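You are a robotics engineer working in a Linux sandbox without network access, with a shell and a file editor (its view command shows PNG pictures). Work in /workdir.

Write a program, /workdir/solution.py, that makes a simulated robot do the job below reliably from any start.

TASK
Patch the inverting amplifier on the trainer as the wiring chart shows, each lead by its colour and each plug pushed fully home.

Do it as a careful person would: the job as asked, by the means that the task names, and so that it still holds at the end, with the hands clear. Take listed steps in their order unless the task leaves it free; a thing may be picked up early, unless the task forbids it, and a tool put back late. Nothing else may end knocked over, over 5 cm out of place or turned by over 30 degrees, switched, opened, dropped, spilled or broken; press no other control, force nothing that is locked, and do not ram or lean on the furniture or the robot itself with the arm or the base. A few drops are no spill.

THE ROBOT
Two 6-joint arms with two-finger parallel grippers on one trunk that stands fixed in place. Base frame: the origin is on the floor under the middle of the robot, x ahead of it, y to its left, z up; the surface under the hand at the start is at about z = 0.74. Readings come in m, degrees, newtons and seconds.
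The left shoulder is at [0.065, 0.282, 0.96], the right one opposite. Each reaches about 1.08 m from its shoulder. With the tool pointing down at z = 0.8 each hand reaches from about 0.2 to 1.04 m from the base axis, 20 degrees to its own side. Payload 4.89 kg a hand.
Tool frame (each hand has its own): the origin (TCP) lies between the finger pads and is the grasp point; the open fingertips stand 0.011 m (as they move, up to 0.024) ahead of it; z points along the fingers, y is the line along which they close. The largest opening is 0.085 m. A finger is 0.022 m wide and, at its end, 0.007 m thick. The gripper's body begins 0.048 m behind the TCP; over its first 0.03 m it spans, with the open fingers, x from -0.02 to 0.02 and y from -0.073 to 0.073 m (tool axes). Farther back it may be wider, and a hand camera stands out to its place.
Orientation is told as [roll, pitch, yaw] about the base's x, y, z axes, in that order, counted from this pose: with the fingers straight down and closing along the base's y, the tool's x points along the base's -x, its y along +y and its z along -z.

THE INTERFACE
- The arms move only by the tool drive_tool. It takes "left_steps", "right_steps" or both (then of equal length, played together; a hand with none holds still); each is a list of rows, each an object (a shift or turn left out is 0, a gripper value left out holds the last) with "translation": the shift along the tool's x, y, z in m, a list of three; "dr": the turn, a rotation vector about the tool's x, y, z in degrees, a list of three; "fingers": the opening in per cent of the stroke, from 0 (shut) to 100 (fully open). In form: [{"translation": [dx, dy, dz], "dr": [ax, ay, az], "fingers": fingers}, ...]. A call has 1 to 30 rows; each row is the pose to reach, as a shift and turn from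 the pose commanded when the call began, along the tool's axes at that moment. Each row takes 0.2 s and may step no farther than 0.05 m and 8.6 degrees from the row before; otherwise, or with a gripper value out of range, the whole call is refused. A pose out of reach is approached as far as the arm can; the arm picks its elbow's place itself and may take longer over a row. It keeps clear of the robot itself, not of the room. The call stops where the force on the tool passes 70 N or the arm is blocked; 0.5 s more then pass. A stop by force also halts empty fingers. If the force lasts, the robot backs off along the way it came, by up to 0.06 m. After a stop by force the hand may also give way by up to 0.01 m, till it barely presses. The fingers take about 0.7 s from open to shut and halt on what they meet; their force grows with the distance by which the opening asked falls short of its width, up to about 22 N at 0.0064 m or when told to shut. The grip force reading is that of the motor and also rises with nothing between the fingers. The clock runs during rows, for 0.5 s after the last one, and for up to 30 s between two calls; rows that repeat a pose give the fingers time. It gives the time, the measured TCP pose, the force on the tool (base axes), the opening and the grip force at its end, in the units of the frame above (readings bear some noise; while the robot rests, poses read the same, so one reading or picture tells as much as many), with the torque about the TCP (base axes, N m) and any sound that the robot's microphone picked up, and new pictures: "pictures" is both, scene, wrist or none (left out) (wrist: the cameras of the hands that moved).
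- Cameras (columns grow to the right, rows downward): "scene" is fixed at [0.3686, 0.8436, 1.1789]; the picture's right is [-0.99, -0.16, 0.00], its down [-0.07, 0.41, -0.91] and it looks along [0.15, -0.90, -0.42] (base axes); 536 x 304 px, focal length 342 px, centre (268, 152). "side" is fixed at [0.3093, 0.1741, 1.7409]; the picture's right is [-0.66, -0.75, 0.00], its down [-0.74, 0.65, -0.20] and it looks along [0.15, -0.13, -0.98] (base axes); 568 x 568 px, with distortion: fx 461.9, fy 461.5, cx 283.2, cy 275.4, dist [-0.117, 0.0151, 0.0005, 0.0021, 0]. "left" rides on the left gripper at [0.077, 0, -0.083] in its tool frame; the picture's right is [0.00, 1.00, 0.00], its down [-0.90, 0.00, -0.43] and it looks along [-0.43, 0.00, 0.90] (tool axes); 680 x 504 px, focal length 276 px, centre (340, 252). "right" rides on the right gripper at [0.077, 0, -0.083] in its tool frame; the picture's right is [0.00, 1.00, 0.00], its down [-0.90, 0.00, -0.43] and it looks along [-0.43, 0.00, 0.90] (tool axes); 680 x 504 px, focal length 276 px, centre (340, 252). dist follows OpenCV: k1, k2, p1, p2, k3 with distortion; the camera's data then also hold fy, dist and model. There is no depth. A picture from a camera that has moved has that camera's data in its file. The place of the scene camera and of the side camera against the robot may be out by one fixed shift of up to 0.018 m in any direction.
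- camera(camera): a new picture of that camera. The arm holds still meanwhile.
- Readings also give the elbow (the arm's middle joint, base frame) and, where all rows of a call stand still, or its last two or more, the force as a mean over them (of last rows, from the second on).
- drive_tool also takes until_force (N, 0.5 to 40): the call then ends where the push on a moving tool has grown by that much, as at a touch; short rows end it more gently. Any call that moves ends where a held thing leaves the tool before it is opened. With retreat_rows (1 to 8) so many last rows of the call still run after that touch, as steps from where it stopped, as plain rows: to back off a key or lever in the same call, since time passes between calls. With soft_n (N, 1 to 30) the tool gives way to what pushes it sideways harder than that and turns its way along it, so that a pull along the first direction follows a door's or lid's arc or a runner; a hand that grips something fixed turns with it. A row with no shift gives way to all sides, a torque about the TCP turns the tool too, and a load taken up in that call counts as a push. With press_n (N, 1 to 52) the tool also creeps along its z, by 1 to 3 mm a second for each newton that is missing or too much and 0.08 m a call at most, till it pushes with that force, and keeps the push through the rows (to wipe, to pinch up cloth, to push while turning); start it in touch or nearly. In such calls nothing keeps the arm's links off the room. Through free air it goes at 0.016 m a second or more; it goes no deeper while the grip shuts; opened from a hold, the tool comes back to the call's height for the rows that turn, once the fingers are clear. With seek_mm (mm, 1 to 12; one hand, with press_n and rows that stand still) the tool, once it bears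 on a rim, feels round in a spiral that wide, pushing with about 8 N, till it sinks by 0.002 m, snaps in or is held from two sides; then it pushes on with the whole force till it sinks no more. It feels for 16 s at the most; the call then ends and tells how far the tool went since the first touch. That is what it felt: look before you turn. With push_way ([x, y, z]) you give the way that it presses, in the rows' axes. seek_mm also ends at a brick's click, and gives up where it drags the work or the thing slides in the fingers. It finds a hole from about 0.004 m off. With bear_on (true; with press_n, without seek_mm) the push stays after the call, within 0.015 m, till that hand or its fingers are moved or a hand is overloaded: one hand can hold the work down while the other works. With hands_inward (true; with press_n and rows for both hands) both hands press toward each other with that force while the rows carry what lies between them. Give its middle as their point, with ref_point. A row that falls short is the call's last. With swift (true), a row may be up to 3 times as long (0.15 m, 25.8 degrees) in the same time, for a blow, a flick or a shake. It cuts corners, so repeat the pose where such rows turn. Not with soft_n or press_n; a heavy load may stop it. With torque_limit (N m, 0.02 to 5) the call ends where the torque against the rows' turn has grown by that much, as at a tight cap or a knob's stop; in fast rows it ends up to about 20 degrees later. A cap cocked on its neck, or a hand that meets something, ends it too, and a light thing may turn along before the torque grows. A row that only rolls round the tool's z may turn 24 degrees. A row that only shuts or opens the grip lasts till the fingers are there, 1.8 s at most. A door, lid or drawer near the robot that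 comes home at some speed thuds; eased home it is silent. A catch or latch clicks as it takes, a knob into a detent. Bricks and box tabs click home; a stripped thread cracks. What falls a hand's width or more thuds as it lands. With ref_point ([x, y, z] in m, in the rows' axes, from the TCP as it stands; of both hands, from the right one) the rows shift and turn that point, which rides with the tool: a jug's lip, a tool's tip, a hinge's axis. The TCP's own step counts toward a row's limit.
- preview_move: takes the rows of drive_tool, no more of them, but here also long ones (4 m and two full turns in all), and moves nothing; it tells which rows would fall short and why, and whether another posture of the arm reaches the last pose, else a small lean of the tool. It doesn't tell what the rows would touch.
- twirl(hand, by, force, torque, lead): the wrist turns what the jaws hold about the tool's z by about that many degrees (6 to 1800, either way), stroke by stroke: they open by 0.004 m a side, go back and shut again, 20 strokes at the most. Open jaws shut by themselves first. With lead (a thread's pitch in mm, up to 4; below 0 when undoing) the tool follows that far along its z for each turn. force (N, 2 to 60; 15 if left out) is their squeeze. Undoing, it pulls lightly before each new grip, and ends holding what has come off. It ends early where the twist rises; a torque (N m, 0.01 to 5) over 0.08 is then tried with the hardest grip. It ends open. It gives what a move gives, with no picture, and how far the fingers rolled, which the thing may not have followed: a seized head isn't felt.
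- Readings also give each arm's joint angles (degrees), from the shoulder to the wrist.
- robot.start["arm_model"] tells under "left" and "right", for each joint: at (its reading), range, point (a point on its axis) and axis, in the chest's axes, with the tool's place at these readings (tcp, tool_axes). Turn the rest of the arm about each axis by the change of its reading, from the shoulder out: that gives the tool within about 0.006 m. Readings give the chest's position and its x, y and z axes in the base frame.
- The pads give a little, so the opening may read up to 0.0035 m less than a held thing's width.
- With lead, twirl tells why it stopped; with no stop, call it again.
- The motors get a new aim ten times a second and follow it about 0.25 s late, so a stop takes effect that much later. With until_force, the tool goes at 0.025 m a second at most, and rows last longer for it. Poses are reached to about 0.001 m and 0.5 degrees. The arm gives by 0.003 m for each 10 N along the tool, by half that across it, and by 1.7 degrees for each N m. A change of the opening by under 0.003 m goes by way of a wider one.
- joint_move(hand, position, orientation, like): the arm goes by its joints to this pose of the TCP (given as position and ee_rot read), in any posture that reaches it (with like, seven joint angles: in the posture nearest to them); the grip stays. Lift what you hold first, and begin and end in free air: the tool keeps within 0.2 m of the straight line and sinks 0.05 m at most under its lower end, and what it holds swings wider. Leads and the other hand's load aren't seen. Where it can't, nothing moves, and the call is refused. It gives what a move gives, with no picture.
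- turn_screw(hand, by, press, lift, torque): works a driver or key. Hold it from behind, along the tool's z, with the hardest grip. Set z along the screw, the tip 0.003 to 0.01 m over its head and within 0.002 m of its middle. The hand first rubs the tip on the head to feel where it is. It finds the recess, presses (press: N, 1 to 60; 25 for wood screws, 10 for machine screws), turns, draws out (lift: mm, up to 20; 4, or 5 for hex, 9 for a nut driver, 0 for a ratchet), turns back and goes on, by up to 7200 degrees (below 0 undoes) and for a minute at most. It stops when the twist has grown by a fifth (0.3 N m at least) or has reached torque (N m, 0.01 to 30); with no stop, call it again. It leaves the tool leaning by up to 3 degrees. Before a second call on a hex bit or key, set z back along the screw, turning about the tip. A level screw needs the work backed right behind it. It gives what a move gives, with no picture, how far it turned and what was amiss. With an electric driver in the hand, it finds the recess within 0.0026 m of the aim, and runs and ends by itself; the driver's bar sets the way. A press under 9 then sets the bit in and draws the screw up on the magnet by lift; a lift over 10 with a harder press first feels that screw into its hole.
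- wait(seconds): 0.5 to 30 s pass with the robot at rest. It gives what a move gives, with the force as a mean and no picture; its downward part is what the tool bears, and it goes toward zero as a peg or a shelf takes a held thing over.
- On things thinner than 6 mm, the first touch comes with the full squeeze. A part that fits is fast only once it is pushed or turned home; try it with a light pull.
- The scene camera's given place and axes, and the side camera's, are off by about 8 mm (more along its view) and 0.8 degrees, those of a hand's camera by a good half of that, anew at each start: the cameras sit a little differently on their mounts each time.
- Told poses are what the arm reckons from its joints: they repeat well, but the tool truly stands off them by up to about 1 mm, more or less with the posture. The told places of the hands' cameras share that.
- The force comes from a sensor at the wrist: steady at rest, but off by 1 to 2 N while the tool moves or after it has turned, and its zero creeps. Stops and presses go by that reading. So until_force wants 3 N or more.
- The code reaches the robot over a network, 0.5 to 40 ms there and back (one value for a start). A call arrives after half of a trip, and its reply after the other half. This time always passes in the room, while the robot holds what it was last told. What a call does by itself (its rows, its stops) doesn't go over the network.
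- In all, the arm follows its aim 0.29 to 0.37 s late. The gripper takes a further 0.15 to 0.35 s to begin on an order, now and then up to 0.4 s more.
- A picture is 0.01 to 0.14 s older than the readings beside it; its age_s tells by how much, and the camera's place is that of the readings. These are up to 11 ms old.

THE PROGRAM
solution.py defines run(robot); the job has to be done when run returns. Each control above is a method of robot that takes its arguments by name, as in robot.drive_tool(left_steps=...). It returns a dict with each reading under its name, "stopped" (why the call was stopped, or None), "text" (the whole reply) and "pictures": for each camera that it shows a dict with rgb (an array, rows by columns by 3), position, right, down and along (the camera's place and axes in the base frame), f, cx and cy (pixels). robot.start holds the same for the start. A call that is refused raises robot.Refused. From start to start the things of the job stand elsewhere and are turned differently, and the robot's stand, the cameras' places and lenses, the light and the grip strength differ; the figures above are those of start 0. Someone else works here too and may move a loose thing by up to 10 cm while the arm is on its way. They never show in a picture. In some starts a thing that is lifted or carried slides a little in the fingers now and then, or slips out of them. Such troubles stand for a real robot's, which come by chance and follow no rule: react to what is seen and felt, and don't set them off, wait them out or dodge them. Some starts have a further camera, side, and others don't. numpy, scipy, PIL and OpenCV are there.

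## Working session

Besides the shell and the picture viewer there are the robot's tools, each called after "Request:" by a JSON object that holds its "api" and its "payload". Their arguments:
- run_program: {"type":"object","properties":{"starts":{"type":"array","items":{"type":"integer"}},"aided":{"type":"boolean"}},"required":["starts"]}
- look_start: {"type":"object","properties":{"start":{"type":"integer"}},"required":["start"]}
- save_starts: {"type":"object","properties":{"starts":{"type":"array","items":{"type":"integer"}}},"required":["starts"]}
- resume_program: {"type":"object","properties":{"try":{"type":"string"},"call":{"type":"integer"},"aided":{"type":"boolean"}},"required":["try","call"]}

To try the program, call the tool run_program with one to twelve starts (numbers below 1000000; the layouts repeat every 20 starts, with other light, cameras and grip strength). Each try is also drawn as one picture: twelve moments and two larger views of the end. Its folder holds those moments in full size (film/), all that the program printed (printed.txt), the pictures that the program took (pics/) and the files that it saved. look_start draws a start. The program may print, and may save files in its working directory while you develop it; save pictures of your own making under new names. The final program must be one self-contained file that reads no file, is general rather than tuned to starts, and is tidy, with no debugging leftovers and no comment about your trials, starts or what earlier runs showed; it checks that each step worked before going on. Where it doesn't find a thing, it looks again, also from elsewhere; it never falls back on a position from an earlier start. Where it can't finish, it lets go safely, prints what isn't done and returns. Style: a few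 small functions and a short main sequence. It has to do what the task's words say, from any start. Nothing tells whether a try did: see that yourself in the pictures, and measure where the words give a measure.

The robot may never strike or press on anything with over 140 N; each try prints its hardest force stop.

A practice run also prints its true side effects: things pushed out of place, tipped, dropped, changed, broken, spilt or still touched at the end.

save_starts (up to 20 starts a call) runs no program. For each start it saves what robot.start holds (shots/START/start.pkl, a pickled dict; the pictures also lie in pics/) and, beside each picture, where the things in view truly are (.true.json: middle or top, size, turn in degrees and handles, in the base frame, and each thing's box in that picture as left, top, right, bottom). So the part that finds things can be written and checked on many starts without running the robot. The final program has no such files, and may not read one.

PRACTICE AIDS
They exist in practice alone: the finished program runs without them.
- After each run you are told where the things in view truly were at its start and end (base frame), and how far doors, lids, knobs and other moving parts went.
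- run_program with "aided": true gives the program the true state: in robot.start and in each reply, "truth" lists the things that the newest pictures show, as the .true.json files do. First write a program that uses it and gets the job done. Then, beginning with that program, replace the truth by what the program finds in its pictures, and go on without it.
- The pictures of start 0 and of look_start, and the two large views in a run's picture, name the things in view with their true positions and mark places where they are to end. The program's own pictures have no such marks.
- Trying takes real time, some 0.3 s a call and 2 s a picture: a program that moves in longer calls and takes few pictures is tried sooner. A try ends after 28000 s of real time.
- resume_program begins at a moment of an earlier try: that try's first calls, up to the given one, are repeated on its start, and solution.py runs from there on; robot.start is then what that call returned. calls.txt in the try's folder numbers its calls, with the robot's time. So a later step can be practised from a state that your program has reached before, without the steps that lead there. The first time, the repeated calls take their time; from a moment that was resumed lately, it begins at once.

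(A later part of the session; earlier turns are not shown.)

```bash
cd /workdir; ls; ls src dev runs; wc -l src/*.py dev/*.py; cat src/10_base.py
```

```text
dev
pics
runs
shots
solution.py
src
start0
v
dev:
base0.py
debug.py
e1.py
e2.py
e3.py
e4.py
e5.py
e6.py
m1.py
m2.py
m3.py
m4.py
mont.py
t1.py
tools.py

runs:
002_start0
003_start0
003_start2
003_start20
003_start6
004_start0
005_start0
006_start11
006_start13
006_start14
006_start15
006_start16
006_start19
006_start3
006_start4
006_start7
006_start8
007_start20

src:
10_base.py
20_panel.py
30_plugs.py
40_room.py
  243 src/10_base.py
  135 src/20_panel.py
  117 src/30_plugs.py
   35 src/40_room.py
   42 dev/base0.py
   59 dev/debug.py
   13 dev/e1.py
   12 dev/e2.py
   38 dev/e3.py
   59 dev/e4.py
   13 dev/e5.py
  157 dev/e6.py
   24 dev/m1.py
   93 dev/m2.py
   19 dev/m3.py
   27 dev/m4.py
   15 dev/mont.py
   31 dev/t1.py
   21 dev/tools.py
 1153 total
"""Patch the amplifier trainer as its wiring chart shows.

One hand picks up a plug and lifts the lead, the other takes the plug that hangs
down, and the two plugs are then pushed into their sockets one after the other.
"""
from dataclasses import dataclass, replace
from functools import cached_property
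from itertools import combinations, product

import cv2
import numpy as np
from scipy.optimize import least_squares
from scipy.spatial import KDTree
from scipy.spatial.transform import Rotation

MM = 0.001
UP = np.array([0.0, 0.0, 1.0])
SIDE = {"left": 1, "right": -1}
OTHER = {"left": "right", "right": "left"}

# The trainer: sockets in mm from the middle of its face, x to its far edge and y to its left.
SOCKETS = {
    "+12 V": (70, 125), "-12 V": (25, 125), "0 V": (-20, 125), "SINE": (-82, 125),
    "SQUARE": (-82, 80), "A": (-82, 25), "B": (-82, -25), "C": (-82, -75), "D": (-82, -125),
    "E": (-30, -80), "F": (-30, -130), "IN- 1": (-5, 45), "IN- 2": (-30, 0), "IN+": (45, 45),
    "V+": (70, 0), "V-": (70, -45), "OUT": (25, -85),
}
LAYOUT = np.array([(x, y, 0) for x, y in SOCKETS.values()]) * MM
TRAINER_SIZE = np.array([0.24, 0.34, 0.05])
RING_RADIUS = 7.1 * MM
TABLE_GUESS = 0.74

# The chart: a leaning sheet with a drawing of the trainer's face; its box is told from the drawing's middle.
CHART_LEAN = 60.0
CHART_SCALE = 0.94
CHART_HEIGHT = 0.118
CHART_BOX = ((-0.14, -0.262, -0.03), (0.168, 0.162, 0.002))

# The leads, in the order of the chart's list, with their hues in degrees.
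HUES = {"red": 3, "blue": 225, "black": None, "yellow": 47, "green": 138, "orange": 23, "purple": 270}

# A plug, measured from the middle of its body.
BODY_HALF = 13 * MM
BODY_THICK = 10 * MM
PIN_LENGTH = 16 * MM

# The hand, in its tool frame.
CAMERA_AT = np.array([0.077, 0.0, -0.083])
CAMERA_LEAN = 10.0
FINGERTIP = 24 * MM
FINGER_HALF = 11 * MM
NARROW = 24 * MM
WIDE = 45 * MM
HAND_BALLS = MM * np.array(
    [(0, side * y, z, r) for side in (1, -1) for y, z, r in ((20, -8, 12), (32, -28, 19), (48, -52, 20), (30, -78, 21))]
    + [(82, 0, -97, 20), (55, 0, -112, 12), (-40, 0, -99, 22), (0, 0, -125, 42), (0, 0, -175, 42), (0, 0, -242, 58)])

# A plug is held aslant, so that it can both be taken off the table and be stood upright.
LEAN = 35.0
HELD_PIN = np.array([np.sin(np.radians(LEAN)), 0.0, np.cos(np.radians(LEAN))])
HELD_FACE = np.cross([0, 1, 0], HELD_PIN)
HELD_MIDDLE = 18 * MM * HELD_PIN - 15.5 * MM * HELD_FACE


class Trouble(Exception):
    """A step did not work out."""


# ---------------------------------------------------------------- geometry

def unit(v):
    return v / np.linalg.norm(v, axis=-1, keepdims=True)


def wrap(angle):
    return (angle + 180.0) % 360.0 - 180.0


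def level(heading):
    """The level unit vector with this heading."""
    return np.array([np.cos(np.radians(heading)), np.sin(np.radians(heading)), 0.0])


def heading_of(v):
    return np.degrees(np.arctan2(v[1], v[0]))


def turn(order, *angles):
    return Rotation.from_euler(order, np.squeeze(angles), degrees=True).as_matrix()


@dataclass(frozen=True, eq=False)
class Frame:
    """A place and three axes (as columns) in the base frame."""
    at: np.ndarray
    axes: np.ndarray

    def world(self, points):
        return self.at + np.asarray(points) @ self.axes.T

    def local(self, points):
        return (np.asarray(points) - self.at) @ self.axes

    def nudged(self, shift, rotation=(0, 0, 0)):
        """The frame after a shift and a rotation vector, both in its own axes."""
        return Frame(self.world(shift), self.axes @ Rotation.from_rotvec(rotation).as_matrix())

    def shifted(self, shift):
        return Frame(self.at + shift, self.axes)


FINGERS_DOWN = np.diag([-1.0, 1.0, -1.0])


def tool_pose(place, heading, pitch, roll=0.0, point=(0, 0, 0)):
    """The pose with a tool point at a place, the fingers leaning by pitch toward the heading."""
    axes = turn("yxz", -pitch, roll, heading) @ FINGERS_DOWN
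    return Frame(np.asarray(place) - axes @ point, axes)


def tool_angles(pose):
    """Heading, pitch and roll of a tool pose."""
    lean, roll, heading = Rotation.from_matrix(pose.axes @ FINGERS_DOWN).as_euler("yxz", degrees=True)
    return np.array([heading, -lean, roll])


def viewpoint(target, heading, slant, distance):
    """The tool pose whose camera faces the target, looking this slant off straight down."""
    ray = level(heading) * np.sin(np.radians(slant)) - UP * np.cos(np.radians(slant))
    return tool_pose(target - ray * distance, heading, slant - CAMERA_LEAN, point=CAMERA_AT)


def between(a, b, share):
    """The tool pose this share of the way from a to b."""
    angles = tool_angles(a) * (1 - share) + tool_angles(b) * share
    return tool_pose(a.at * (1 - share) + b.at * share, *angles)


@dataclass(eq=False)
class View:
    """A picture with its camera's frame (right, down, along)."""
    hand: str
    rgb: np.ndarray
    eye: Frame
    focal: float
    centre: np.ndarray

    @cached_property
    def dimmest(self):
        return self.rgb.min(axis=2)

    def pixels(self, points):
        p = self.eye.local(points)
        return self.centre + self.focal * p[..., :2] / np.maximum(p[..., 2:], MM)

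    def shows(self, points):
        """Whether points lie in the picture and are not behind the camera's own fingers."""
        across, down = np.moveaxis(self.pixels(points) - self.centre, -1, 0)
        return (abs(across) < self.centre[0] - 2) & (down > 2 - self.centre[1]) \
            & (down < 22 + 0.45 * np.maximum(abs(across) - 80, 0))

    def sample(self, image, points):
        """An image's values at a two-dimensional array of points."""
        return cv2.remap(image, self.pixels(points).astype(np.float32), None, cv2.INTER_LINEAR)

    def flat(self, image, plane, reach, step):
        """The image as it lies on a frame's x-y plane; rows run along x, columns along y."""
        ticks = np.arange(-round(reach / step), round(reach / step) + 1) * step
        x, y = np.meshgrid(ticks, ticks, indexing="ij")
        return self.sample(image, plane.world(np.dstack([x, y, 0 * x])))


# ---------------------------------------------------------------- arms and cameras

class Arms:
    """The robot's two hands, moved by poses in the base frame."""

    def __init__(self, robot):
        self.robot = robot
        self.reading = robot.start
        self.mount_error = {hand: np.zeros(6) for hand in SIDE}
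        self.white = {hand: np.ones(3) for hand in SIDE}

    def pose(self, hand):
        axes = turn("xyz", *self.reading[hand + "_ee_rot"]) @ FINGERS_DOWN
        return Frame(np.array(self.reading[hand + "_position"]), axes)

    def force(self, hand):
        return np.array(self.reading[hand + "_force"])

    def width(self, hand):
        return self.reading[hand + "_grip_width"]

    def play(self, paths, fingers=None, **options):
        """Run one call through each hand's list of poses."""
        steps = {}
        for hand, path in paths.items():
            start = self.pose(hand)
            grip = {} if fingers is None else {"fingers": min(100.0, fingers / 0.085 * 100)}
            steps[hand + "_steps"] = [
                {"translation": start.local(pose.at).tolist(),
                 "dr": Rotation.from_matrix(start.axes.T @ pose.axes).as_rotvec(degrees=True).tolist(),
                 **grip} for pose in path]
        self.reading = self.robot.drive_tool(**steps, **options)

    def move(self, *stations, step=0.04, fingers=None):
        """Go through the stations, each a dict of poses by hand, and come to rest."""
        paths = {hand: [self.pose(hand)] for station in stations for hand in station}
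        for station in stations:
            legs = {hand: (path[-1], station.get(hand, path[-1])) for hand, path in paths.items()}
            rows = 1 + int(max(max(np.linalg.norm(b.at - a.at) / step,
                                   np.linalg.norm(tool_angles(b) - tool_angles(a)) / 7.0)
                               for a, b in legs.values()))
            for hand, (a, b) in legs.items():
                paths[hand] += [between(a, b, (i + 1) / rows) for i in range(rows)]
        paths = {hand: path[1:] + path[-1:] for hand, path in paths.items()}
        for first in range(0, max(map(len, paths.values())), 30):
            part = {hand: path[first:first + 30] for hand, path in paths.items()}
            self.play(part, fingers)
            if self.reading["stopped"]:
                raise Trouble(f"a move was stopped: {self.reading['stopped']}")
            for hand, path in part.items():
                if np.linalg.norm(self.pose(hand).at - path[-1].at) > 0.009:
                    raise Trouble(f"the {hand} hand fell short of its aim")

    def grip(self, hand, opening):
        self.play({hand: [self.pose(hand)] * 3}, opening)

    def wait(self, seconds):
        self.reading = self.robot.wait(seconds=seconds)

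    def look(self, hand):
        shot = self.robot.camera(camera=hand)["pictures"][hand]
        axes = Rotation.from_matrix(np.column_stack([shot["right"], shot["down"], shot["along"]]))
        eye = Frame(np.array(shot["position"]), axes.as_matrix())
        return View(hand, np.float32(shot["rgb"] / self.white[hand]), eye.nudged(*np.split(self.mount_error[hand], 2)),
                    shot["f"], np.array([shot["cx"], shot["cy"]]) - 0.5)

    def look_from(self, hand, pose, fingers=None):
        self.move({hand: pose}, fingers=fingers)
        return self.look(hand)
```

```bash
cd /workdir; cat src/20_panel.py src/30_plugs.py
```

```text
# ---------------------------------------------------------------- finding the trainer

def disc_match(image, radius):
    """How much each pixel's surroundings look like a dark disc of this radius in pixels."""
    half = round(radius * 1.35)
    x, y = np.mgrid[-half:half + 1, -half:half + 1]
    disc = np.clip(np.hypot(x, y) - radius, -1, 1).astype(np.float32)
    return np.pad(cv2.matchTemplate(image, disc, cv2.TM_CCOEFF_NORMED), half)


def find_layout(view, plane, scale=1.0, turns=range(-60, 61)):
    """Search for the pattern of the sockets on a plane that may be shifted and turned on the table.

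    Gives about how many of them were matched, and the pattern's frame.
    """
    match = disc_match(view.flat(view.dimmest, plane, 0.4, MM), RING_RADIUS / MM)
    peaks = np.argwhere((match > 0.55) & (match == cv2.dilate(match, np.ones((9, 9)))))
    rays = plane.world(np.pad(peaks - 400, ((0, 0), (0, 1))) * MM) - view.eye.at
    pattern = scale * LAYOUT @ plane.axes.T
    drops = plane.at[2] + pattern[:, 2:] - view.eye.at[2]
    dots = view.eye.at + rays[:, None] / np.minimum(rays[:, None, 2:], -MM) * drops
    best = (0.0, plane)
    for angle in turns if len(peaks) else ():
        middles = (dots - pattern @ turn("z", angle).T).reshape(-1, 3)
        gaps, near = KDTree(middles).query(middles, len(LAYOUT))
        weights = np.exp(-(gaps / (6 * MM)) ** 2)
        i = weights.sum(axis=1).argmax()
        if weights[i].sum() > best[0]:
            middle = np.average(middles[near[i]], axis=0, weights=weights[i])
            best = (weights[i].sum(), Frame(middle, turn("z", angle) @ plane.axes))
    return best


def find_ring(view, plane, slack):
    """The middle of the socket ring within slack of a frame's origin, or None."""
    step = 0.25 * MM
    reach = RING_RADIUS * 1.4 + slack
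    grey = view.dimmest
    match = disc_match(view.flat(grey, plane, reach, step), RING_RADIUS / step)
    if match.max() < 0.55:
        return None
    cell = np.array(np.unravel_index(match.argmax(), match.shape)) - len(match) // 2
    plane = plane.nudged(np.append(cell * step, 0))
    spokes = np.array([level(a) for a in np.arange(0, 360, 7.5)])
    radii = np.linspace(RING_RADIUS - 2.2 * MM, RING_RADIUS + 2.2 * MM, 45)
    profiles = view.sample(grey, plane.world(spokes[:, None] * radii[:, None]))
    inner = profiles[:, :6].mean(axis=1, keepdims=True)
    rise = np.maximum(profiles[:, -6:].mean(axis=1, keepdims=True) - inner, 1.0)
    edge = radii[-1] - np.clip((profiles - inner) / rise, 0, 1).mean(axis=1) * np.ptp(radii)
    clean = (rise[:, 0] > 12) & (abs(rise[:, 0] / np.median(rise) - 1) < 0.25)
    terms = spokes + UP
    for limit in (0.8 * MM, 0.5 * MM, 0.4 * MM):
        if clean.sum() < 30:
            return None
        circle = np.linalg.lstsq(terms[clean], edge[clean], rcond=None)[0]
        clean &= abs(terms @ circle - edge) < limit
    return plane.world([circle[0], circle[1], 0])


def find_rings(view, panel, slack):
    """The sockets that a view shows clearly: their places on the panel and their pixels."""
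    places, pixels = [], []
    for place in LAYOUT:
        middle = find_ring(view, panel.nudged(place), slack)
        if middle is not None:
            places.append(place)
            pixels.append(view.pixels(middle))
    return np.reshape(places, (-1, 3)), np.reshape(pixels, (-1, 2))


def rest_pose(panel, hand):
    return tool_pose([0.46, panel.at[1] + SIDE[hand] * 0.36, panel.at[2] + 0.27], 0, 0)


def spot_trainer(arms):
    """A first, rough frame of the trainer's face."""
    for hand, x, y in (("left", 0.48, 0.15), ("right", 0.48, -0.1), ("left", 0.6, 0.3), ("right", 0.6, -0.3)):
        arms.move({hand: tool_pose([x, y, 1.06], 0, -10),
                   OTHER[hand]: tool_pose([0.48, -SIDE[hand] * 0.35, 1.08], 0, 0)}, fingers=NARROW)
        plane = Frame(np.array([x + 0.03, y / 2, TABLE_GUESS + TRAINER_SIZE[2]]), np.eye(3))
        count, panel = find_layout(arms.look(hand), plane)
        if count > 8:
            return panel
    raise Trouble("the trainer is not to be seen")


def calibrate(arms, panel):
    """View the sockets from all round to learn how the cameras sit; give the face's exact frame."""
    sightings = []
    for hand, side in SIDE.items():
        arms.move({OTHER[hand]: rest_pose(panel, OTHER[hand])})
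        for heading, slant, distance in ((70, -25, 0.22), (60, 10, 0.21), (0, -5, 0.30), (0, 5, 0.17), (0, 40, 0.20),
                                         (-50, 42, 0.20), (-95, 30, 0.21), (-95, -10, 0.23)):
            pose = viewpoint(panel.at, side * heading, slant, distance)
            if arm_balls(hand, pose) is None:
                continue
            view = arms.look_from(hand, pose)
            count, seen = find_layout(view, panel, turns=range(-6, 7))
            if count > 5:
                sightings.append((view, *find_rings(view, seen, 7 * MM)))

    def unpack(x):
        return panel.nudged(x[:3], x[3] * UP), {"left": x[4:10], "right": x[10:]}

    def misfit(x):
        face, errors = unpack(x)
        misses = [replace(view, eye=view.eye.nudged(*np.split(errors[view.hand], 2))).pixels(face.world(places)) - pixels
                  for view, places, pixels in sightings]
        return np.append(np.concatenate(misses), x[4:] * 50)

    fit = least_squares(misfit, np.zeros(16), loss="soft_l1", f_scale=0.5, x_scale=MM)
    if len(sightings) < 8 or np.median(abs(fit.fun)) > 1.0:
        raise Trouble("the pictures of the trainer do not agree")
    panel, arms.mount_error = unpack(fit.x)
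    for view, _, _ in sightings:
        face = np.median(view.flat(view.rgb, panel, 0.05, 2 * MM), axis=(0, 1))
        arms.white[view.hand] = face / face[1]
    return panel


def refit_panel(views, panel, slack=4 * MM):
    """The face's frame as these views show it, or None if too few sockets are near their places."""
    sightings = [(view, *find_rings(view, panel, slack)) for view in views]
    if sum(len(places) for _, places, _ in sightings) < 2:
        return None

    def misfit(x):
        face = panel.nudged(x[:3], x[3] * UP)
        misses = [view.pixels(face.world(places)) - pixels for view, places, pixels in sightings]
        return np.append(np.concatenate(misses), x * [200, 200, 800, 100])

    x = least_squares(misfit, np.zeros(4), loss="soft_l1", f_scale=0.7, x_scale=MM).x
    return panel.nudged(x[:3], x[3] * UP)


# ---------------------------------------------------------------- colours, chart and plugs

def colour_mask(view, colour):
    """How much of each pixel, from 0 to 1, has a lead's colour."""
    hue, saturation, value = cv2.split(cv2.cvtColor(cv2.GaussianBlur(view.rgb, None, 0.6), cv2.COLOR_RGB2HSV))
    if HUES[colour] is None:
        ground = cv2.morphologyEx(cv2.medianBlur(view.dimmest, 5), cv2.MORPH_OPEN, np.ones((9, 9)))
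        ground = cv2.morphologyEx(ground, cv2.MORPH_CLOSE, np.ones((35, 35)))
        return np.clip((0.82 - value / (ground + 1)) / 0.3, 0, 1) * np.clip((0.45 - saturation) / 0.15, 0, 1)
    likeness = np.clip((12 - abs(wrap(hue - HUES[colour]))) / 5, 0, 1)
    return likeness * np.clip((saturation - 0.15) / 0.35, 0, 1) * np.clip((saturation * value - 6) / 10, 0, 1)


def chart_wiring(view, chart):
    """For each colour the two sockets that the chart marks with a solid dot of it, or None if in doubt."""
    names = list(SOCKETS)
    rings = np.array([[level(a) * radius for a in range(0, 360, 45)] for radius in (0.7 * MM, 4 * MM)])
    spots = chart.world(CHART_SCALE * LAYOUT[:, None] + rings.reshape(-1, 3))
    core, rim = view.sample(view.rgb.max(axis=2), spots).reshape(-1, 2, 8).mean(axis=2).T
    wiring = {}
    for colour in HUES:
        painted = view.sample(colour_mask(view, colour), spots).mean(axis=1) > 0.7
        solid = (core > 0.85 * rim) | (HUES[colour] is None)
        wiring[colour] = [names[i] for i in np.flatnonzero(painted & solid)]
    return wiring if all(len(ends) == 2 for ends in wiring.values()) and view.shows(spots).all() else None


def plug_patches(view, mask, middles, pins, step):
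    """What a view shows round supposed plugs, what it should show there, and which of it counts."""
    along, across = np.meshgrid(np.arange(-36, 36.1, step), np.arange(-12, 12.1, step), indexing="ij")
    along, across = along.ravel(), across.ravel()
    sight = middles - view.eye.at
    normals = np.cross(pins, unit(sight)) + 1e-9
    sine = np.maximum(np.linalg.norm(normals, axis=-1, keepdims=True), 0.25)
    points = middles[:, None] + MM * (along[:, None] * pins[:, None] + across[:, None] * unit(normals)[:, None])
    blur = np.linalg.norm(sight, axis=-1, keepdims=True) / view.focal / MM
    bulge = 4 * np.sqrt(np.maximum(1 - sine ** 2, 0))
    body = np.minimum(5.9 - abs(across), (BODY_HALF / MM - abs(along)) * sine + bulge)
    tail = np.interp(along, [-24, -22, -13, 0, 1], [1.9, 2.7, 3.6, 3.6, -9]) - abs(across)
    expected = 0.5 + 0.5 * np.tanh(np.maximum(body, tail) / blur)
    metal = (body < -1) & (along > 0) & (along < 31) & (abs(across) < 3)
    return view.sample(mask, points), expected, view.shows(points) * np.where(metal, 0.4, 1.0)


def plug_misfit(views, masks, middles, pins, step):
    """For each supposed plug the differences from its outline; their squares sum to 1 where nothing is seen."""
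    parts = []
    for view, mask in zip(views, masks):
        seen, expected, weight = plug_patches(view, mask, middles, pins, step)
        miss = np.where(weight > 0, (seen - expected) * weight, 0.6 * expected)
        parts.append(miss / np.linalg.norm(expected, axis=-1, keepdims=True))
    return np.concatenate(parts, axis=-1) / np.sqrt(len(views))


@dataclass(frozen=True, eq=False)
class Plug:
    """The middle of a plug's body, the way its pin points, and how badly the pictures fit that."""
    middle: np.ndarray
    pin: np.ndarray
    doubt: float = 0.0

    @property
    def tip(self):
        return self.middle + self.pin * (BODY_HALF + PIN_LENGTH)


def fit_plug(views, masks, guess, lying=False):
    """Fit a plug's outline to the views; a lying plug keeps its height and stays level."""
    free = np.array([1, 1, not lying])

    def unpack(x):
        return guess.middle + (x[:3] - 10) * free * MM, unit(guess.pin + (x[3:] - 10) * free * 0.05)

    def misfit(x):
        middle, pin = unpack(x)
        return np.append(plug_misfit(views, masks, middle[None], pin[None], 1.0), (x - 10) * 0.003)

    fit = least_squares(misfit, np.full(6, 10.0), diff_step=0.03, jac="3-point", ftol=1e-3, max_nfev=15)
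    return Plug(*unpack(fit.x), 2 * fit.cost)


def likely_spots(views, masks, low, high, count):
    """The places in a box where all views show a thick patch of the colour."""
    grid = np.stack(np.meshgrid(*(np.arange(a, b + MM, 4 * MM) for a, b in zip(low, high)), indexing="ij"), axis=-1)
    points = grid.reshape(len(grid), -1, 3)
    least, witnesses = 1.0, 0
    for view, mask in zip(views, masks):
        spread = 5 * MM * view.focal / np.linalg.norm((low + high) / 2 - view.eye.at)
        shown = view.shows(points)
        least = np.minimum(least, np.where(shown, view.sample(cv2.GaussianBlur(mask, None, spread), points), 0.55))
        witnesses = witnesses + shown
    keep = (least > 0.42) & (witnesses >= min(2, len(views)))
    points, spots = points[keep][np.argsort(-least[keep])], []
    while len(points) and len(spots) < count:
        spots.append(points[0])
        points = points[np.linalg.norm(points - points[0], axis=1) > 18 * MM]
    return spots


def find_plugs(views, colour, middle, reach, lying):
    """The plugs of a colour that lie level, or else hang, within reach of a place; the surest first."""
    masks = [colour_mask(view, colour) for view in views]
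    pins = np.array([level(a) for a in range(0, 360, 15)] if lying else [-UP])
    fits, plugs = [], []
    for spot in likely_spots(views, masks, middle - reach, middle + reach, 30):
        doubts = (plug_misfit(views, masks, np.tile(spot, (len(pins), 1)), pins, 2.0) ** 2).sum(axis=1)
        if doubts.min() < 0.7:
            fits.append(fit_plug(views, masks, Plug(spot, pins[doubts.argmin()]), lying))
            if lying:
                fits.append(fit_plug(views, masks, Plug(fits[-1].middle, -fits[-1].pin), lying))
    for fit in sorted(fits, key=lambda plug: plug.doubt):
        is_new = all(np.linalg.norm(fit.middle - plug.middle) > 10 * MM for plug in plugs)
        if fit.doubt < 0.35 and is_new and (lying or fit.pin[2] < -0.8):
            plugs.append(fit)
    return plugs
```

```bash
cd /workdir; cat src/40_room.py dev/e6.py dev/debug.py dev/tools.py dev/mont.py
```

```text
# ---------------------------------------------------------------- room for the arms

def arm_balls(hand, pose):
    """Balls (x, y, z, radius) that fill the hand, wrist and forearm at a pose; None if it is out of easy reach."""
    side = SIDE[hand]
    shoulder = np.array([0.06, side * 0.42, 0.96])
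    knuckle = pose.world([0, 0, -0.242])
    radius = np.linalg.norm((knuckle - shoulder)[:2])
    if radius < 0.2:
        return None
    swing = heading_of(knuckle - shoulder) + side * np.degrees(np.arcsin(0.134 / radius))
    across = level(swing + 90)
    link = np.cross(pose.axes[:, 2], across)
    inner = knuckle - 0.1 * unit(link)
    wrist = inner + side * 0.134 * across
    reach = np.linalg.norm(wrist - shoulder)
    if not 0.19 < reach < 0.795 or np.linalg.norm(link) < 0.35 or unit(link) @ pose.axes[:, 0] > 0.95:
        return None
    line = (wrist - shoulder) / reach
    foot = (reach ** 2 + 0.425 ** 2 - 0.392 ** 2) / (2 * reach)
    elbow = shoulder + foot * line + np.sqrt(0.425 ** 2 - foot ** 2) * np.cross(line, across)
    forearm = [(*point, 0.05) for point in np.linspace(wrist, elbow, 6)]
    return np.vstack([np.column_stack([pose.world(HAND_BALLS[:, :3]), HAND_BALLS[:, 3]]),
                      [(*inner, 0.062), (*wrist, 0.062)], forearm])


def box_gap(balls, frame, low, high):
    points = frame.local(balls[:, :3])
    return (np.linalg.norm(points - np.clip(points, low, high), axis=1) - balls[:, 3]).min()


def ball_gap(some, others):
    return (np.linalg.norm(some[:, None, :3] - others[:, :3], axis=2) - some[:, 3:] - others[:, 3]).min()


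class Job:
    def __init__(self, robot):
        self.arms = Arms(robot)
        self.panel = calibrate(self.arms, spot_trainer(self.arms))
        self.table = self.panel.at[2] - TRAINER_SIZE[2]
        self.held = {}
        self.filled = {}
        self.chart, self.wiring = read_chart(self)

    def socket(self, name):
        return self.panel.world(np.append(SOCKETS[name], 0) * MM)

    def room(self, hand, pose):
        balls = arm_balls(hand, pose)
        if balls is None:
            return -1.0
        half = TRAINER_SIZE * [0.5, 0.5, 0]
        gaps = [(balls[6:, 2] - balls[6:, 3]).min() - self.table + 0.01,
                box_gap(balls, self.panel, -half - UP, half),
                box_gap(balls, self.chart, *CHART_BOX) - 0.015,
                box_gap(balls, Frame(np.zeros(3), np.eye(3)), (-1, -0.6, 0), (0.17, 0.6, 0.81))]
        if self.filled:
            posts = np.array([(*(self.socket(name) + UP * z), 0.006) for name in self.filled for z in (0.01, 0.03, 0.045)])
            gaps.append(ball_gap(balls, posts))
        return min(gaps)


def read_chart(job):
    for hand, y in (("right", 0.03), ("right", -0.1), ("left", 0.15)):
        guess = Frame(job.panel.at + [0.29, y, CHART_HEIGHT - TRAINER_SIZE[2]], turn("y", -CHART_LEAN))
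        job.arms.move({hand: viewpoint(guess.at, 0, 48, 0.34), OTHER[hand]: rest_pose(job.panel, OTHER[hand])})
        view = job.arms.look(hand)
        count, chart = find_layout(view, guess, CHART_SCALE, range(-40, 41))
        wiring = chart_wiring(view, chart)
        if count > 9 and wiring:
            return chart, wiring
    raise Trouble("the chart cannot be read")


def table_grip(job, plug, lean):
    """The tool pose that takes a lying plug with the fingers at this angle to it."""
    behind = 2 * FINGER_HALF * np.sin(np.radians(lean)) + 5 * MM - BODY_HALF
    corner = plug.middle - plug.pin * behind - UP * (BODY_THICK / 2 - 1.2 * MM)
    return tool_pose(corner, heading_of(-plug.pin), lean - 90, point=[-FINGER_HALF, 0, FINGERTIP])


def close_on(job, hand, plug):
    arms = job.arms
    arms.grip(hand, 0)
    if not 8 * MM < arms.width(hand) < 15 * MM:
        raise Trouble('missed')
    pose = arms.pose(hand)
    job.held[hand] = Plug(pose.local(plug.middle) * [1, 0, 1], unit(plug.pin @ pose.axes * [1, 0, 1]))
    arms.look(hand)
    return job.held[hand]


def pick_up(job, colour):
    arms = job.arms
    spots = {hand: job.panel.at + [0, side * 0.28, -0.045] for hand, side in SIDE.items()}
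    arms.move({hand: viewpoint(spots[hand], side * 90, -5, 0.36) for hand, side in SIDE.items()}, fingers=NARROW)
    for hand in (['right','left'] if colour in ('red','green','purple') else SIDE):
        plugs = find_plugs([arms.look(hand)], colour, spots[hand], np.array([0.35, 0.2, 0]), True)
        if plugs:
            break
    plug = max(plugs[:2], key=lambda p: job.room(hand, table_grip(job, p, LEAN)))
    log('room',[job.room(hand, table_grip(job, p, LEAN)) for p in plugs])
    view = arms.look_from(hand, viewpoint(plug.middle, heading_of(-plug.pin), -20, 0.2))
    plug = find_plugs([view], colour, plug.middle, np.array([0.012, 0.012, 0]), True)[0]
    pose = table_grip(job, plug, LEAN)
    arms.move({hand: pose.shifted(UP * 0.05)}, {hand: pose.shifted(UP * 0.015)})
    arms.play({hand: [pose] * 2}, until_force=6)
    close_on(job, hand, plug)
    return hand


def hang_out(job, hand):
    arms = job.arms
    spot = np.array([0.47, np.clip(job.panel.at[1] + SIDE[hand] * 0.28, -0.38, 0.38), job.table + 0.5])
    pose = arms.pose(hand)
    arms.move({hand: pose.shifted(UP * 0.12)}, {hand: Frame(spot - UP * 0.1, pose.axes)}, step=0.02)
    arms.move({hand: tool_pose(spot, -SIDE[hand] * 60, LEAN)})
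    return arms.pose(hand).world(job.held[hand].middle) + level(-SIDE[hand] * 60) * 0.035 - UP * 0.28


def take_hanging(job, hand, colour, guess):
    arms = job.arms
    side = SIDE[hand]
    views = []
    for heading in (15, 70):
        arms.move({hand: viewpoint(guess, side * heading, 48, 0.22)}, fingers=NARROW)
        if not views: arms.wait(2)
        views.append(arms.look(hand))
    plug = find_plugs(views, colour, guess, np.array([0.06, 0.06, 0.05]), False)[0]
    across = unit(np.cross(level(side * 50), plug.pin))
    axes = np.column_stack([plug.pin, across, np.cross(across, plug.pin)]) @ np.array([HELD_PIN, [0, 1, 0], HELD_FACE])
    pose = Frame(plug.middle - axes @ HELD_MIDDLE, axes)
    arms.move({hand: pose.nudged(HELD_FACE * 0.04)}, fingers=WIDE)
    arms.move({hand: pose}, step=0.015)
    arms.look(hand)
    close_on(job, hand, plug)


def upright(job, hand, place, heading):
    held = job.held[hand]
    return tool_pose(place, heading, np.degrees(np.arctan2(held.pin[0], held.pin[2])), point=held.tip)


def plan_sockets(job, colour):
    ends = job.wiring[colour]
    options = {hand: [] for hand in SIDE}
    for hand, name, heading in product(SIDE, ends, range(-110, 31, 10)):
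        pose = upright(job, hand, job.socket(name) - UP * PIN_LENGTH, SIDE[hand] * heading)
        room = job.room(hand, pose)
        if room > -0.01:
            options[hand].append((min(room, 0.03) - 1e-4 * abs(heading + 50), name, SIDE[hand] * heading, arm_balls(hand, pose)))
    pairs = [(a, b) for a, b in product(options['left'], options['right']) if a[1] != b[1] and ball_gap(a[3], b[3]) > 0.02]
    a, b = max(pairs, key=lambda p: p[0][0] + p[1][0])
    log(a[0], b[0])
    return {'left': a[1:3], 'right': b[1:3]}


def insert(job, hand, name, heading):
    arms = job.arms
    arms.move({hand: upright(job, hand, job.socket(name) + UP * 0.02, heading)}, step=0.02)
    view = arms.look(hand); arms.look(OTHER[hand])
    panel = refit_panel([view], job.panel)
    if panel: log('refit', (panel.world(np.append(SOCKETS[name], 0) * MM) - job.socket(name)) * 1000)
    pose = upright(job, hand, job.socket(name) + UP * 0.002, heading)
    arms.move({hand: pose}, step=0.01)
    arms.look(hand)
    arms.play({hand: [arms.pose(hand)] * 2}, press_n=24, seek_mm=5, push_way=(-UP @ pose.axes).tolist())
    log('tip', (arms.pose(hand).world(job.held[hand].tip) - job.socket(name)) * 1000)
    arms.grip(hand, NARROW)
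    pose = arms.pose(hand).nudged([0, 0, -0.04])
    arms.move({hand: pose}, step=0.02); arms.look(hand)
    arms.move({hand: pose.nudged([0, 0, -0.1])})
    job.filled[name] = True


TRACE = ['read_chart','find_plugs','pick_up','hang_out','take_hanging','plan_sockets','insert','close_on','calibrate']
def run(robot):
    job = Job(robot); arms = job.arms
    _NOTES.append(('panel',job.panel.at,job.panel.axes,arms.mount_error))
    for colour in HUES:
        hand = pick_up(job, colour)
        take_hanging(job, OTHER[hand], colour, hang_out(job, hand))
        plan = plan_sockets(job, colour)
        high = {h: upright(job, h, job.socket(n) + UP * 0.17 - level(a) * 0.03, a) for h, (n, a) in plan.items()}
        low = {h: upright(job, h, job.socket(n) + UP * 0.04, a) for h, (n, a) in plan.items()}
        o = OTHER[hand]
        mid = {hand: between(arms.pose(hand), high[hand], 0.4), o: between(arms.pose(o), high[o], 0.6)}
        arms.move(mid, high, low, step=0.03)
        for h, (n, a) in plan.items():
            insert(job, h, n, a)
        arms.move({h: arms.pose(h).shifted(UP * 0.1) for h in SIDE}, {'left': viewpoint(job.panel.at, 0, 15, 0.36), 'right': rest_pose(job.panel, 'right')})
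        _STACK.append('done'); arms.look('left'); _STACK.pop()


# ======================= development wrapper
import pickle as _pk, time as _tm, traceback as _tb, functools as _ft
np.set_printoptions(precision=4, suppress=True, linewidth=200)
_LOG = open('log.txt', 'w'); _V = []; _N = [0]; _STACK = []; _NOTES = []
def log(*a): print(f'[{_N[0]}]', *a, file=_LOG, flush=True)
class _Spy:
    def __init__(s, r): s._r = r; s.start = r.start; s.Refused = r.Refused
    def __getattr__(s, n):
        f = getattr(s._r, n)
        def g(**k):
            r = f(**k); _N[0] += 1
            if n == 'drive_tool':
                ex = {a: b for a, b in r.items() if not a.startswith(('left_', 'right_', 'chest', 'left joints', 'right joints')) and a not in ('stopped', 'text', 'clock', 'pictures', 'truth')}
                log('  drive t%.0f' % r['clock'], ' | '.join(f"{h[0]} {r[h+'_position']} F{r[h+'_force']} w{r[h+'_grip_width']}" for h in SIDE if h + '_steps' in k),
                    {a: b for a, b in k.items() if 'steps' not in a} or '', r['stopped'] or '', ex or '')
            if 'truth' in r and n == 'camera': _NOTES.append(('truth', len(_V), r['truth']))
            return r
        return g
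_look = Arms.look
def _look2(self, hand):
    v = _look(self, hand); v.n = len(_V)
    _V.append(dict(hand=hand, at=v.eye.at, axes=v.eye.axes, f=v.focal, c=v.centre, tag='/'.join(_STACK), call=_N[0],
                   white=getattr(self, 'white', {}).get(hand), poses={h: (self.pose(h).at, self.pose(h).axes) for h in SIDE}, width={h: self.width(h) for h in SIDE}))
    log('  pic', v.n, hand); return v
Arms.look = _look2
def _short(x):
    if isinstance(x, Frame): return f'F({x.at} z{np.round(x.axes[:,2],2)} h{heading_of(x.axes[:,0]):.1f})'
    if isinstance(x, Plug): return f'P({x.middle} {np.round(x.pin,3)} d{x.doubt:.2f})'
    if isinstance(x, View): return f'V{getattr(x,"n","")}'
    if isinstance(x, (list, tuple)): return '[' + ', '.join(map(_short, x)) + ']'
    if isinstance(x, dict): return '{' + ', '.join(f'{k}: {_short(v)}' for k, v in x.items()) + '}'
    if isinstance(x, (float, np.floating)): return '%.4g' % x
    if isinstance(x, (str, int, bool, np.bool_, np.ndarray, type(None))): return str(x)
    return '.'
def _trace(owner, name):
    f = owner[name] if isinstance(owner, dict) else getattr(owner, name)
    @_ft.wraps(f)
    def g(*a, **k):
        log('>', name, _short(a)); _STACK.append(name + ''.join(':' + x for x in a if isinstance(x, str) and x not in SIDE)); t = _tm.process_time()
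        try:
            r = f(*a, **k); log('<', name, _short(r), 'cpu%.1f' % (_tm.process_time() - t)); return r
        except Exception as e:
            log('! ', name, repr(e)); raise
        finally: _STACK.pop()
    if isinstance(owner, dict): owner[name] = g
    else: setattr(owner, name, g)
for _n in TRACE:
    if '.' in _n:
        if _n.split('.')[0] in globals() and hasattr(globals()[_n.split('.')[0]], _n.split('.')[1]): _trace(globals()[_n.split('.')[0]], _n.split('.')[1])
    elif _n in globals(): _trace(globals(), _n)
_run = run
def run(robot):
    t = _tm.time()
    try: _run(_Spy(robot))
    except Exception: log(_tb.format_exc()); print(_tb.format_exc()[-400:])
    finally:
        log('real %.0f cpu %.0f' % (_tm.time() - t, _tm.process_time())); _pk.dump((_V, _NOTES), open('views.pkl', 'wb'))
import pickle,glob,sys,os,cv2,numpy as np
sys.path.insert(0,'/workdir/dev')
from mont import mont
np.set_printoptions(precision=4,suppress=True,linewidth=200)
exec(''.join(open(f).read() for f in sorted(glob.glob('/workdir/src/*.py'))))
class Run:
    def __init__(s,d):
        s.d=d if os.path.exists(d) else '/workdir/runs/'+d
        s.V,s.notes=pickle.load(open(s.d+'/views.pkl','rb'))
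        s.files=sorted([f for f in glob.glob(s.d+'/pics/*.png') if not os.path.basename(f).startswith('000_')],key=lambda f:int(os.path.basename(f).split('_')[0]))
    def view(s,i):
        v=s.V[i]
        f=f'{s.d}/own/{i%len(s.V)}.png'
        if not os.path.exists(f): f=s.files[i]
        w=View(v['hand'],cv2.imread(f)[:,:,::-1].astype('f4'),Frame(v['at'],v['axes']),v['f'],v['c']); w.n=i
        w.white=v.get('white'); w.tool=Frame(*v['poses'][v['hand']]); w.opening=v['width'][v['hand']]
        return w
    def im(s,i):
        im=np.ascontiguousarray(s.view(i).rgb.astype('u1')); cv2.putText(im,f"{i} {s.V[i]['hand']} {s.V[i]['tag'][-60:]}",(5,15),0,0.5,(0,255,255),1); return im
if __name__=='__main__':
    r=Run(sys.argv[1]); mont([r.im(int(i)) for i in sys.argv[3:]],'/workdir/v/m.png',int(sys.argv[2]))
import sys, pickle, cv2, numpy as np
def mont(ims, out, cols=3, w=None):
    H=max(i.shape[0] for i in ims); W=max(i.shape[1] for i in ims)
    rows=(len(ims)+cols-1)//cols
    M=np.zeros((rows*H,cols*W,3),np.uint8)
    for k,i in enumerate(ims): M[k//cols*H:k//cols*H+i.shape[0],k%cols*W:k%cols*W+i.shape[1]]=i
    if w: M=cv2.resize(M,(w,int(M.shape[0]*w/M.shape[1])),interpolation=cv2.INTER_AREA)
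    cv2.imwrite(out,M[:,:,::-1])
if __name__=='__main__':
    L=pickle.load(open(sys.argv[1]+'/log.pkl','rb'))
    idx=[int(a) for a in sys.argv[3:]] or range(len(L))
    ims=[]
    for i in idx:
        im=np.ascontiguousarray(L[i]['rgb']).copy(); cv2.putText(im,f"{i} {L[i]['cam']} {L[i]['tag']}",(5,15),0,0.5,(0,255,255),1); ims.append(im)
    mont(ims,'v/m.png',int(sys.argv[2]))
```

```bash
cd /workdir; sed -i 's/viewpoint(guess, side \* heading, 48, 0.22)/viewpoint(guess, -side * heading, 48, 0.22)/; s/level(side \* 50)/level(-side * 50)/' dev/e6.py; cat > build.sh <<'E'
#!/bin/bash
cd /workdir; cat src/*.py "$@" dev/debug.py > solution.py; python -c "import ast;ast.parse(open('solution.py').read())"
E
chmod +x build.sh; ./build.sh dev/e6.py; ls runs/007_start20; cat runs/007_start20/log.txt | tail -40 | cut -c1-220
```

```text
calls.txt
film
film.png
log.txt
pics
printed.txt
solution.py
views.pkl
[40] > find_plugs [[V18], red, [ 0.4926 -0.2364  0.7449], [0.35 0.2  0.  ], True]
[40] < find_plugs [P([ 0.6513 -0.1871  0.7449] [0.132 0.991 0.   ] d0.05), P([ 0.691  -0.1921  0.7449] [0.139 0.99  0.   ] d0.06)] cpu0.4
[40] room [np.float64(0.035994492386797854), np.float64(0.035994492386797854)]
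[41]   drive t59 r [0.6381, -0.2797, 0.8222] F[15.3, -2.0, 2.4] w0.0237   
[42]   pic 19 right
[42] > find_plugs [[V19], red, [ 0.6513 -0.1871  0.7449], [0.012 0.012 0.   ], True]
[42] < find_plugs [P([ 0.6514 -0.1865  0.7449] [0.126 0.992 0.   ] d0.03)] cpu0.2
[43]   drive t61 r [0.649, -0.2043, 0.7789] F[15.0, -3.3, 3.5] w0.0237   
[44]   drive t63 r [0.6497, -0.2041, 0.7639] F[0.0, 0.1, 0.4] w0.0237 {'until_force': 6}  
[44] > close_on [., right, P([ 0.6514 -0.1865  0.7449] [0.126 0.992 0.   ] d0.03)]
[45]   drive t65 r [0.6496, -0.2042, 0.7641] F[0.1, 0.1, 0.9] w0.0113   
[46]   pic 20 right
[46] < close_on P([-0.0056 -0.      0.0256] [0.571 0.    0.821] d0.00) cpu0.0
[46] < pick_up right cpu0.7
[46] > hang_out [., right]
[47]   drive t70 r [0.4707, -0.2354, 1.1402] F[-0.2, 0.3, -0.5] w0.0113   
[48]   drive t76 r [0.4707, -0.2358, 1.2407] F[-24.1, 4.0, -4.3] w0.0113   
[48] < hang_out [ 0.4979 -0.1888  0.943 ] cpu0.0
[48] > take_hanging [., left, red, [ 0.4979 -0.1888  0.943 ]]
[49]   drive t80 l [0.4493, -0.2024, 1.0726] F[0.1, -0.8, 0.3] w0.0239   
[51]   pic 21 left
[52]   drive t84 l [0.4621, -0.2162, 1.0725] F[-0.9, -0.9, 0.8] w0.0239   {'left hand out of reach, approached as far as the arm can': 'row 4 (row 4: the arm would meet the other arm; short by 0.005 m and 6.0 degrees)'}
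[52] !  take_hanging Trouble('the left hand fell short of its aim')
[52] Traceback (most recent call last):
  File "solution.py", line 743, in run
    try: _run(_Spy(robot))
         ~~~~^^^^^^^^^^^^^
  File "solution.py", line 677, in run
    take_hanging(job, OTHER[hand], colour, hang_out(job, hand))
    ~~~~~~~~~~~~^^^^^^^^^^^^^^^^^^^^^^^^^^^^^^^^^^^^^^^^^^^^^^^
  File "solution.py", line 730, in g
    r = f(*a, **k); log('<', name, _short(r), 'cpu%.1f' % (_tm.process_time() - t)); return r
  File "solution.py", line 621, in take_hanging
    arms.move({hand: viewpoint(guess, side * heading, 48, 0.22)}, fingers=NARROW)
    ~~~~~~~~~^^^^^^^^^^^^^^^^^^^^^^^^^^^^^^^^^^^^^^^^^^^^^^^^^^^^^^^^^^^^^^^^^^^^
  File "solution.py", line 224, in move
    raise Trouble(f"the {hand} hand fell short of its aim")
<run_path>.Trouble: the left hand fell short of its aim

[52] real 104 cpu 6
```

View /workdir/start0/pics/000_side.png

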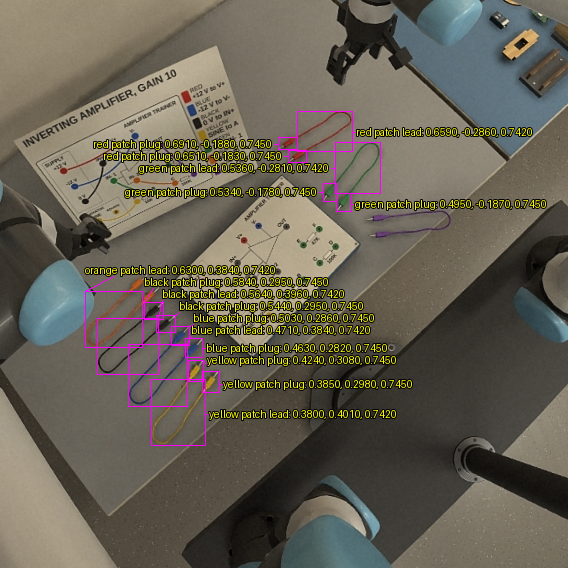

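Request:
{"api": "run_program", "payload": {"starts": [20], "aided": true}}

```text
start 20: the program ran to its end; ended at 314 s after 192 calls; force stops 0; side effects: tr black lead b on the floor; tr blue lead b is still touched; tr yellow lead a is still touched; tr yellow lead b is still touched; tr blue lead is still touched; picture: runs/008_start20/film.png
truly, at the start (base frame, m): red patch lead middle [0.659, -0.286, 0.742]; red patch plug middle [0.651, -0.183, 0.745], turned 87.0 degrees; red patch plug middle [0.691, -0.188, 0.745], turned 85.0 degrees; blue patch lead middle [0.471, 0.384, 0.742]; blue patch plug middle [0.463, 0.282, 0.745], turned 107.0 degrees; blue patch plug middle [0.503, 0.286, 0.745], turned 92.0 degrees; black patch lead middle [0.564, 0.396, 0.742]; black patch plug middle [0.544, 0.295, 0.745], turned 79.0 degrees; black patch plug middle [0.584, 0.295, 0.745], turned 98.0 degrees; yellow patch lead middle [0.38, 0.401, 0.742]; yellow patch plug middle [0.385, 0.298, 0.745], turned 113.0 degrees; yellow patch plug middle [0.424, 0.308, 0.745], turned 98.0 degrees; green patch lead middle [0.536, -0.281, 0.742]; green patch plug middle [0.495, -0.187, 0.745], turned 93.0 degrees; green patch plug middle [0.534, -0.178, 0.745], turned 110.0 degrees; orange patch lead middle [0.63, 0.384, 0.742]
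truly, at the end (base frame, m): red patch lead middle [0.493, 0.153, 0.814]; red patch plug middle [0.486, 0.079, 0.802], turned 73.0 degrees; red patch plug middle [0.428, 0.19, 0.8], turned -118.0 degrees; blue patch lead middle [0.413, 0.077, 0.816]; blue patch plug middle [0.507, 0.039, 0.803], turned -17.0 degrees; blue patch plug middle [0.388, 0.17, 0.799], turned 151.0 degrees; black patch lead middle [0.276, 0.077, 0.024]; black patch plug middle [0.189, -0.037, 0.051], turned 65.0 degrees; black patch plug middle [0.347, 0.208, 0.01], turned 105.0 degrees; yellow patch lead middle [0.365, 0.101, 0.913]; yellow patch plug middle [0.408, 0.061, 0.856], turned -40.0 degrees; yellow patch plug middle [0.402, 0.16, 0.829], turned 100.0 degrees; green patch lead middle [0.535, -0.281, 0.742]; green patch plug middle [0.495, -0.187, 0.745], turned 95.0 degrees; green patch plug middle [0.534, -0.179, 0.745], turned 94.0 degrees; orange patch lead middle [0.63, 0.384, 0.742]
"solution.py", line 730, in g
    r = f(*a, **k); log('<', name, _short(r), 'cpu%.1f' % (_tm.process_time() - t)); return r
  File "solution.py", line 660, in insert
    arms.move({hand: pose}, step=0.01)
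    ~~~~~~~~~^^^^^^^^^^^^^^^^^^^^^^^^^
  File "solution.py", line 224, in move
    raise Trouble(f"the {hand} hand fell short of its aim")
<run_path>.Trouble: the left hand fell short of its aim
```

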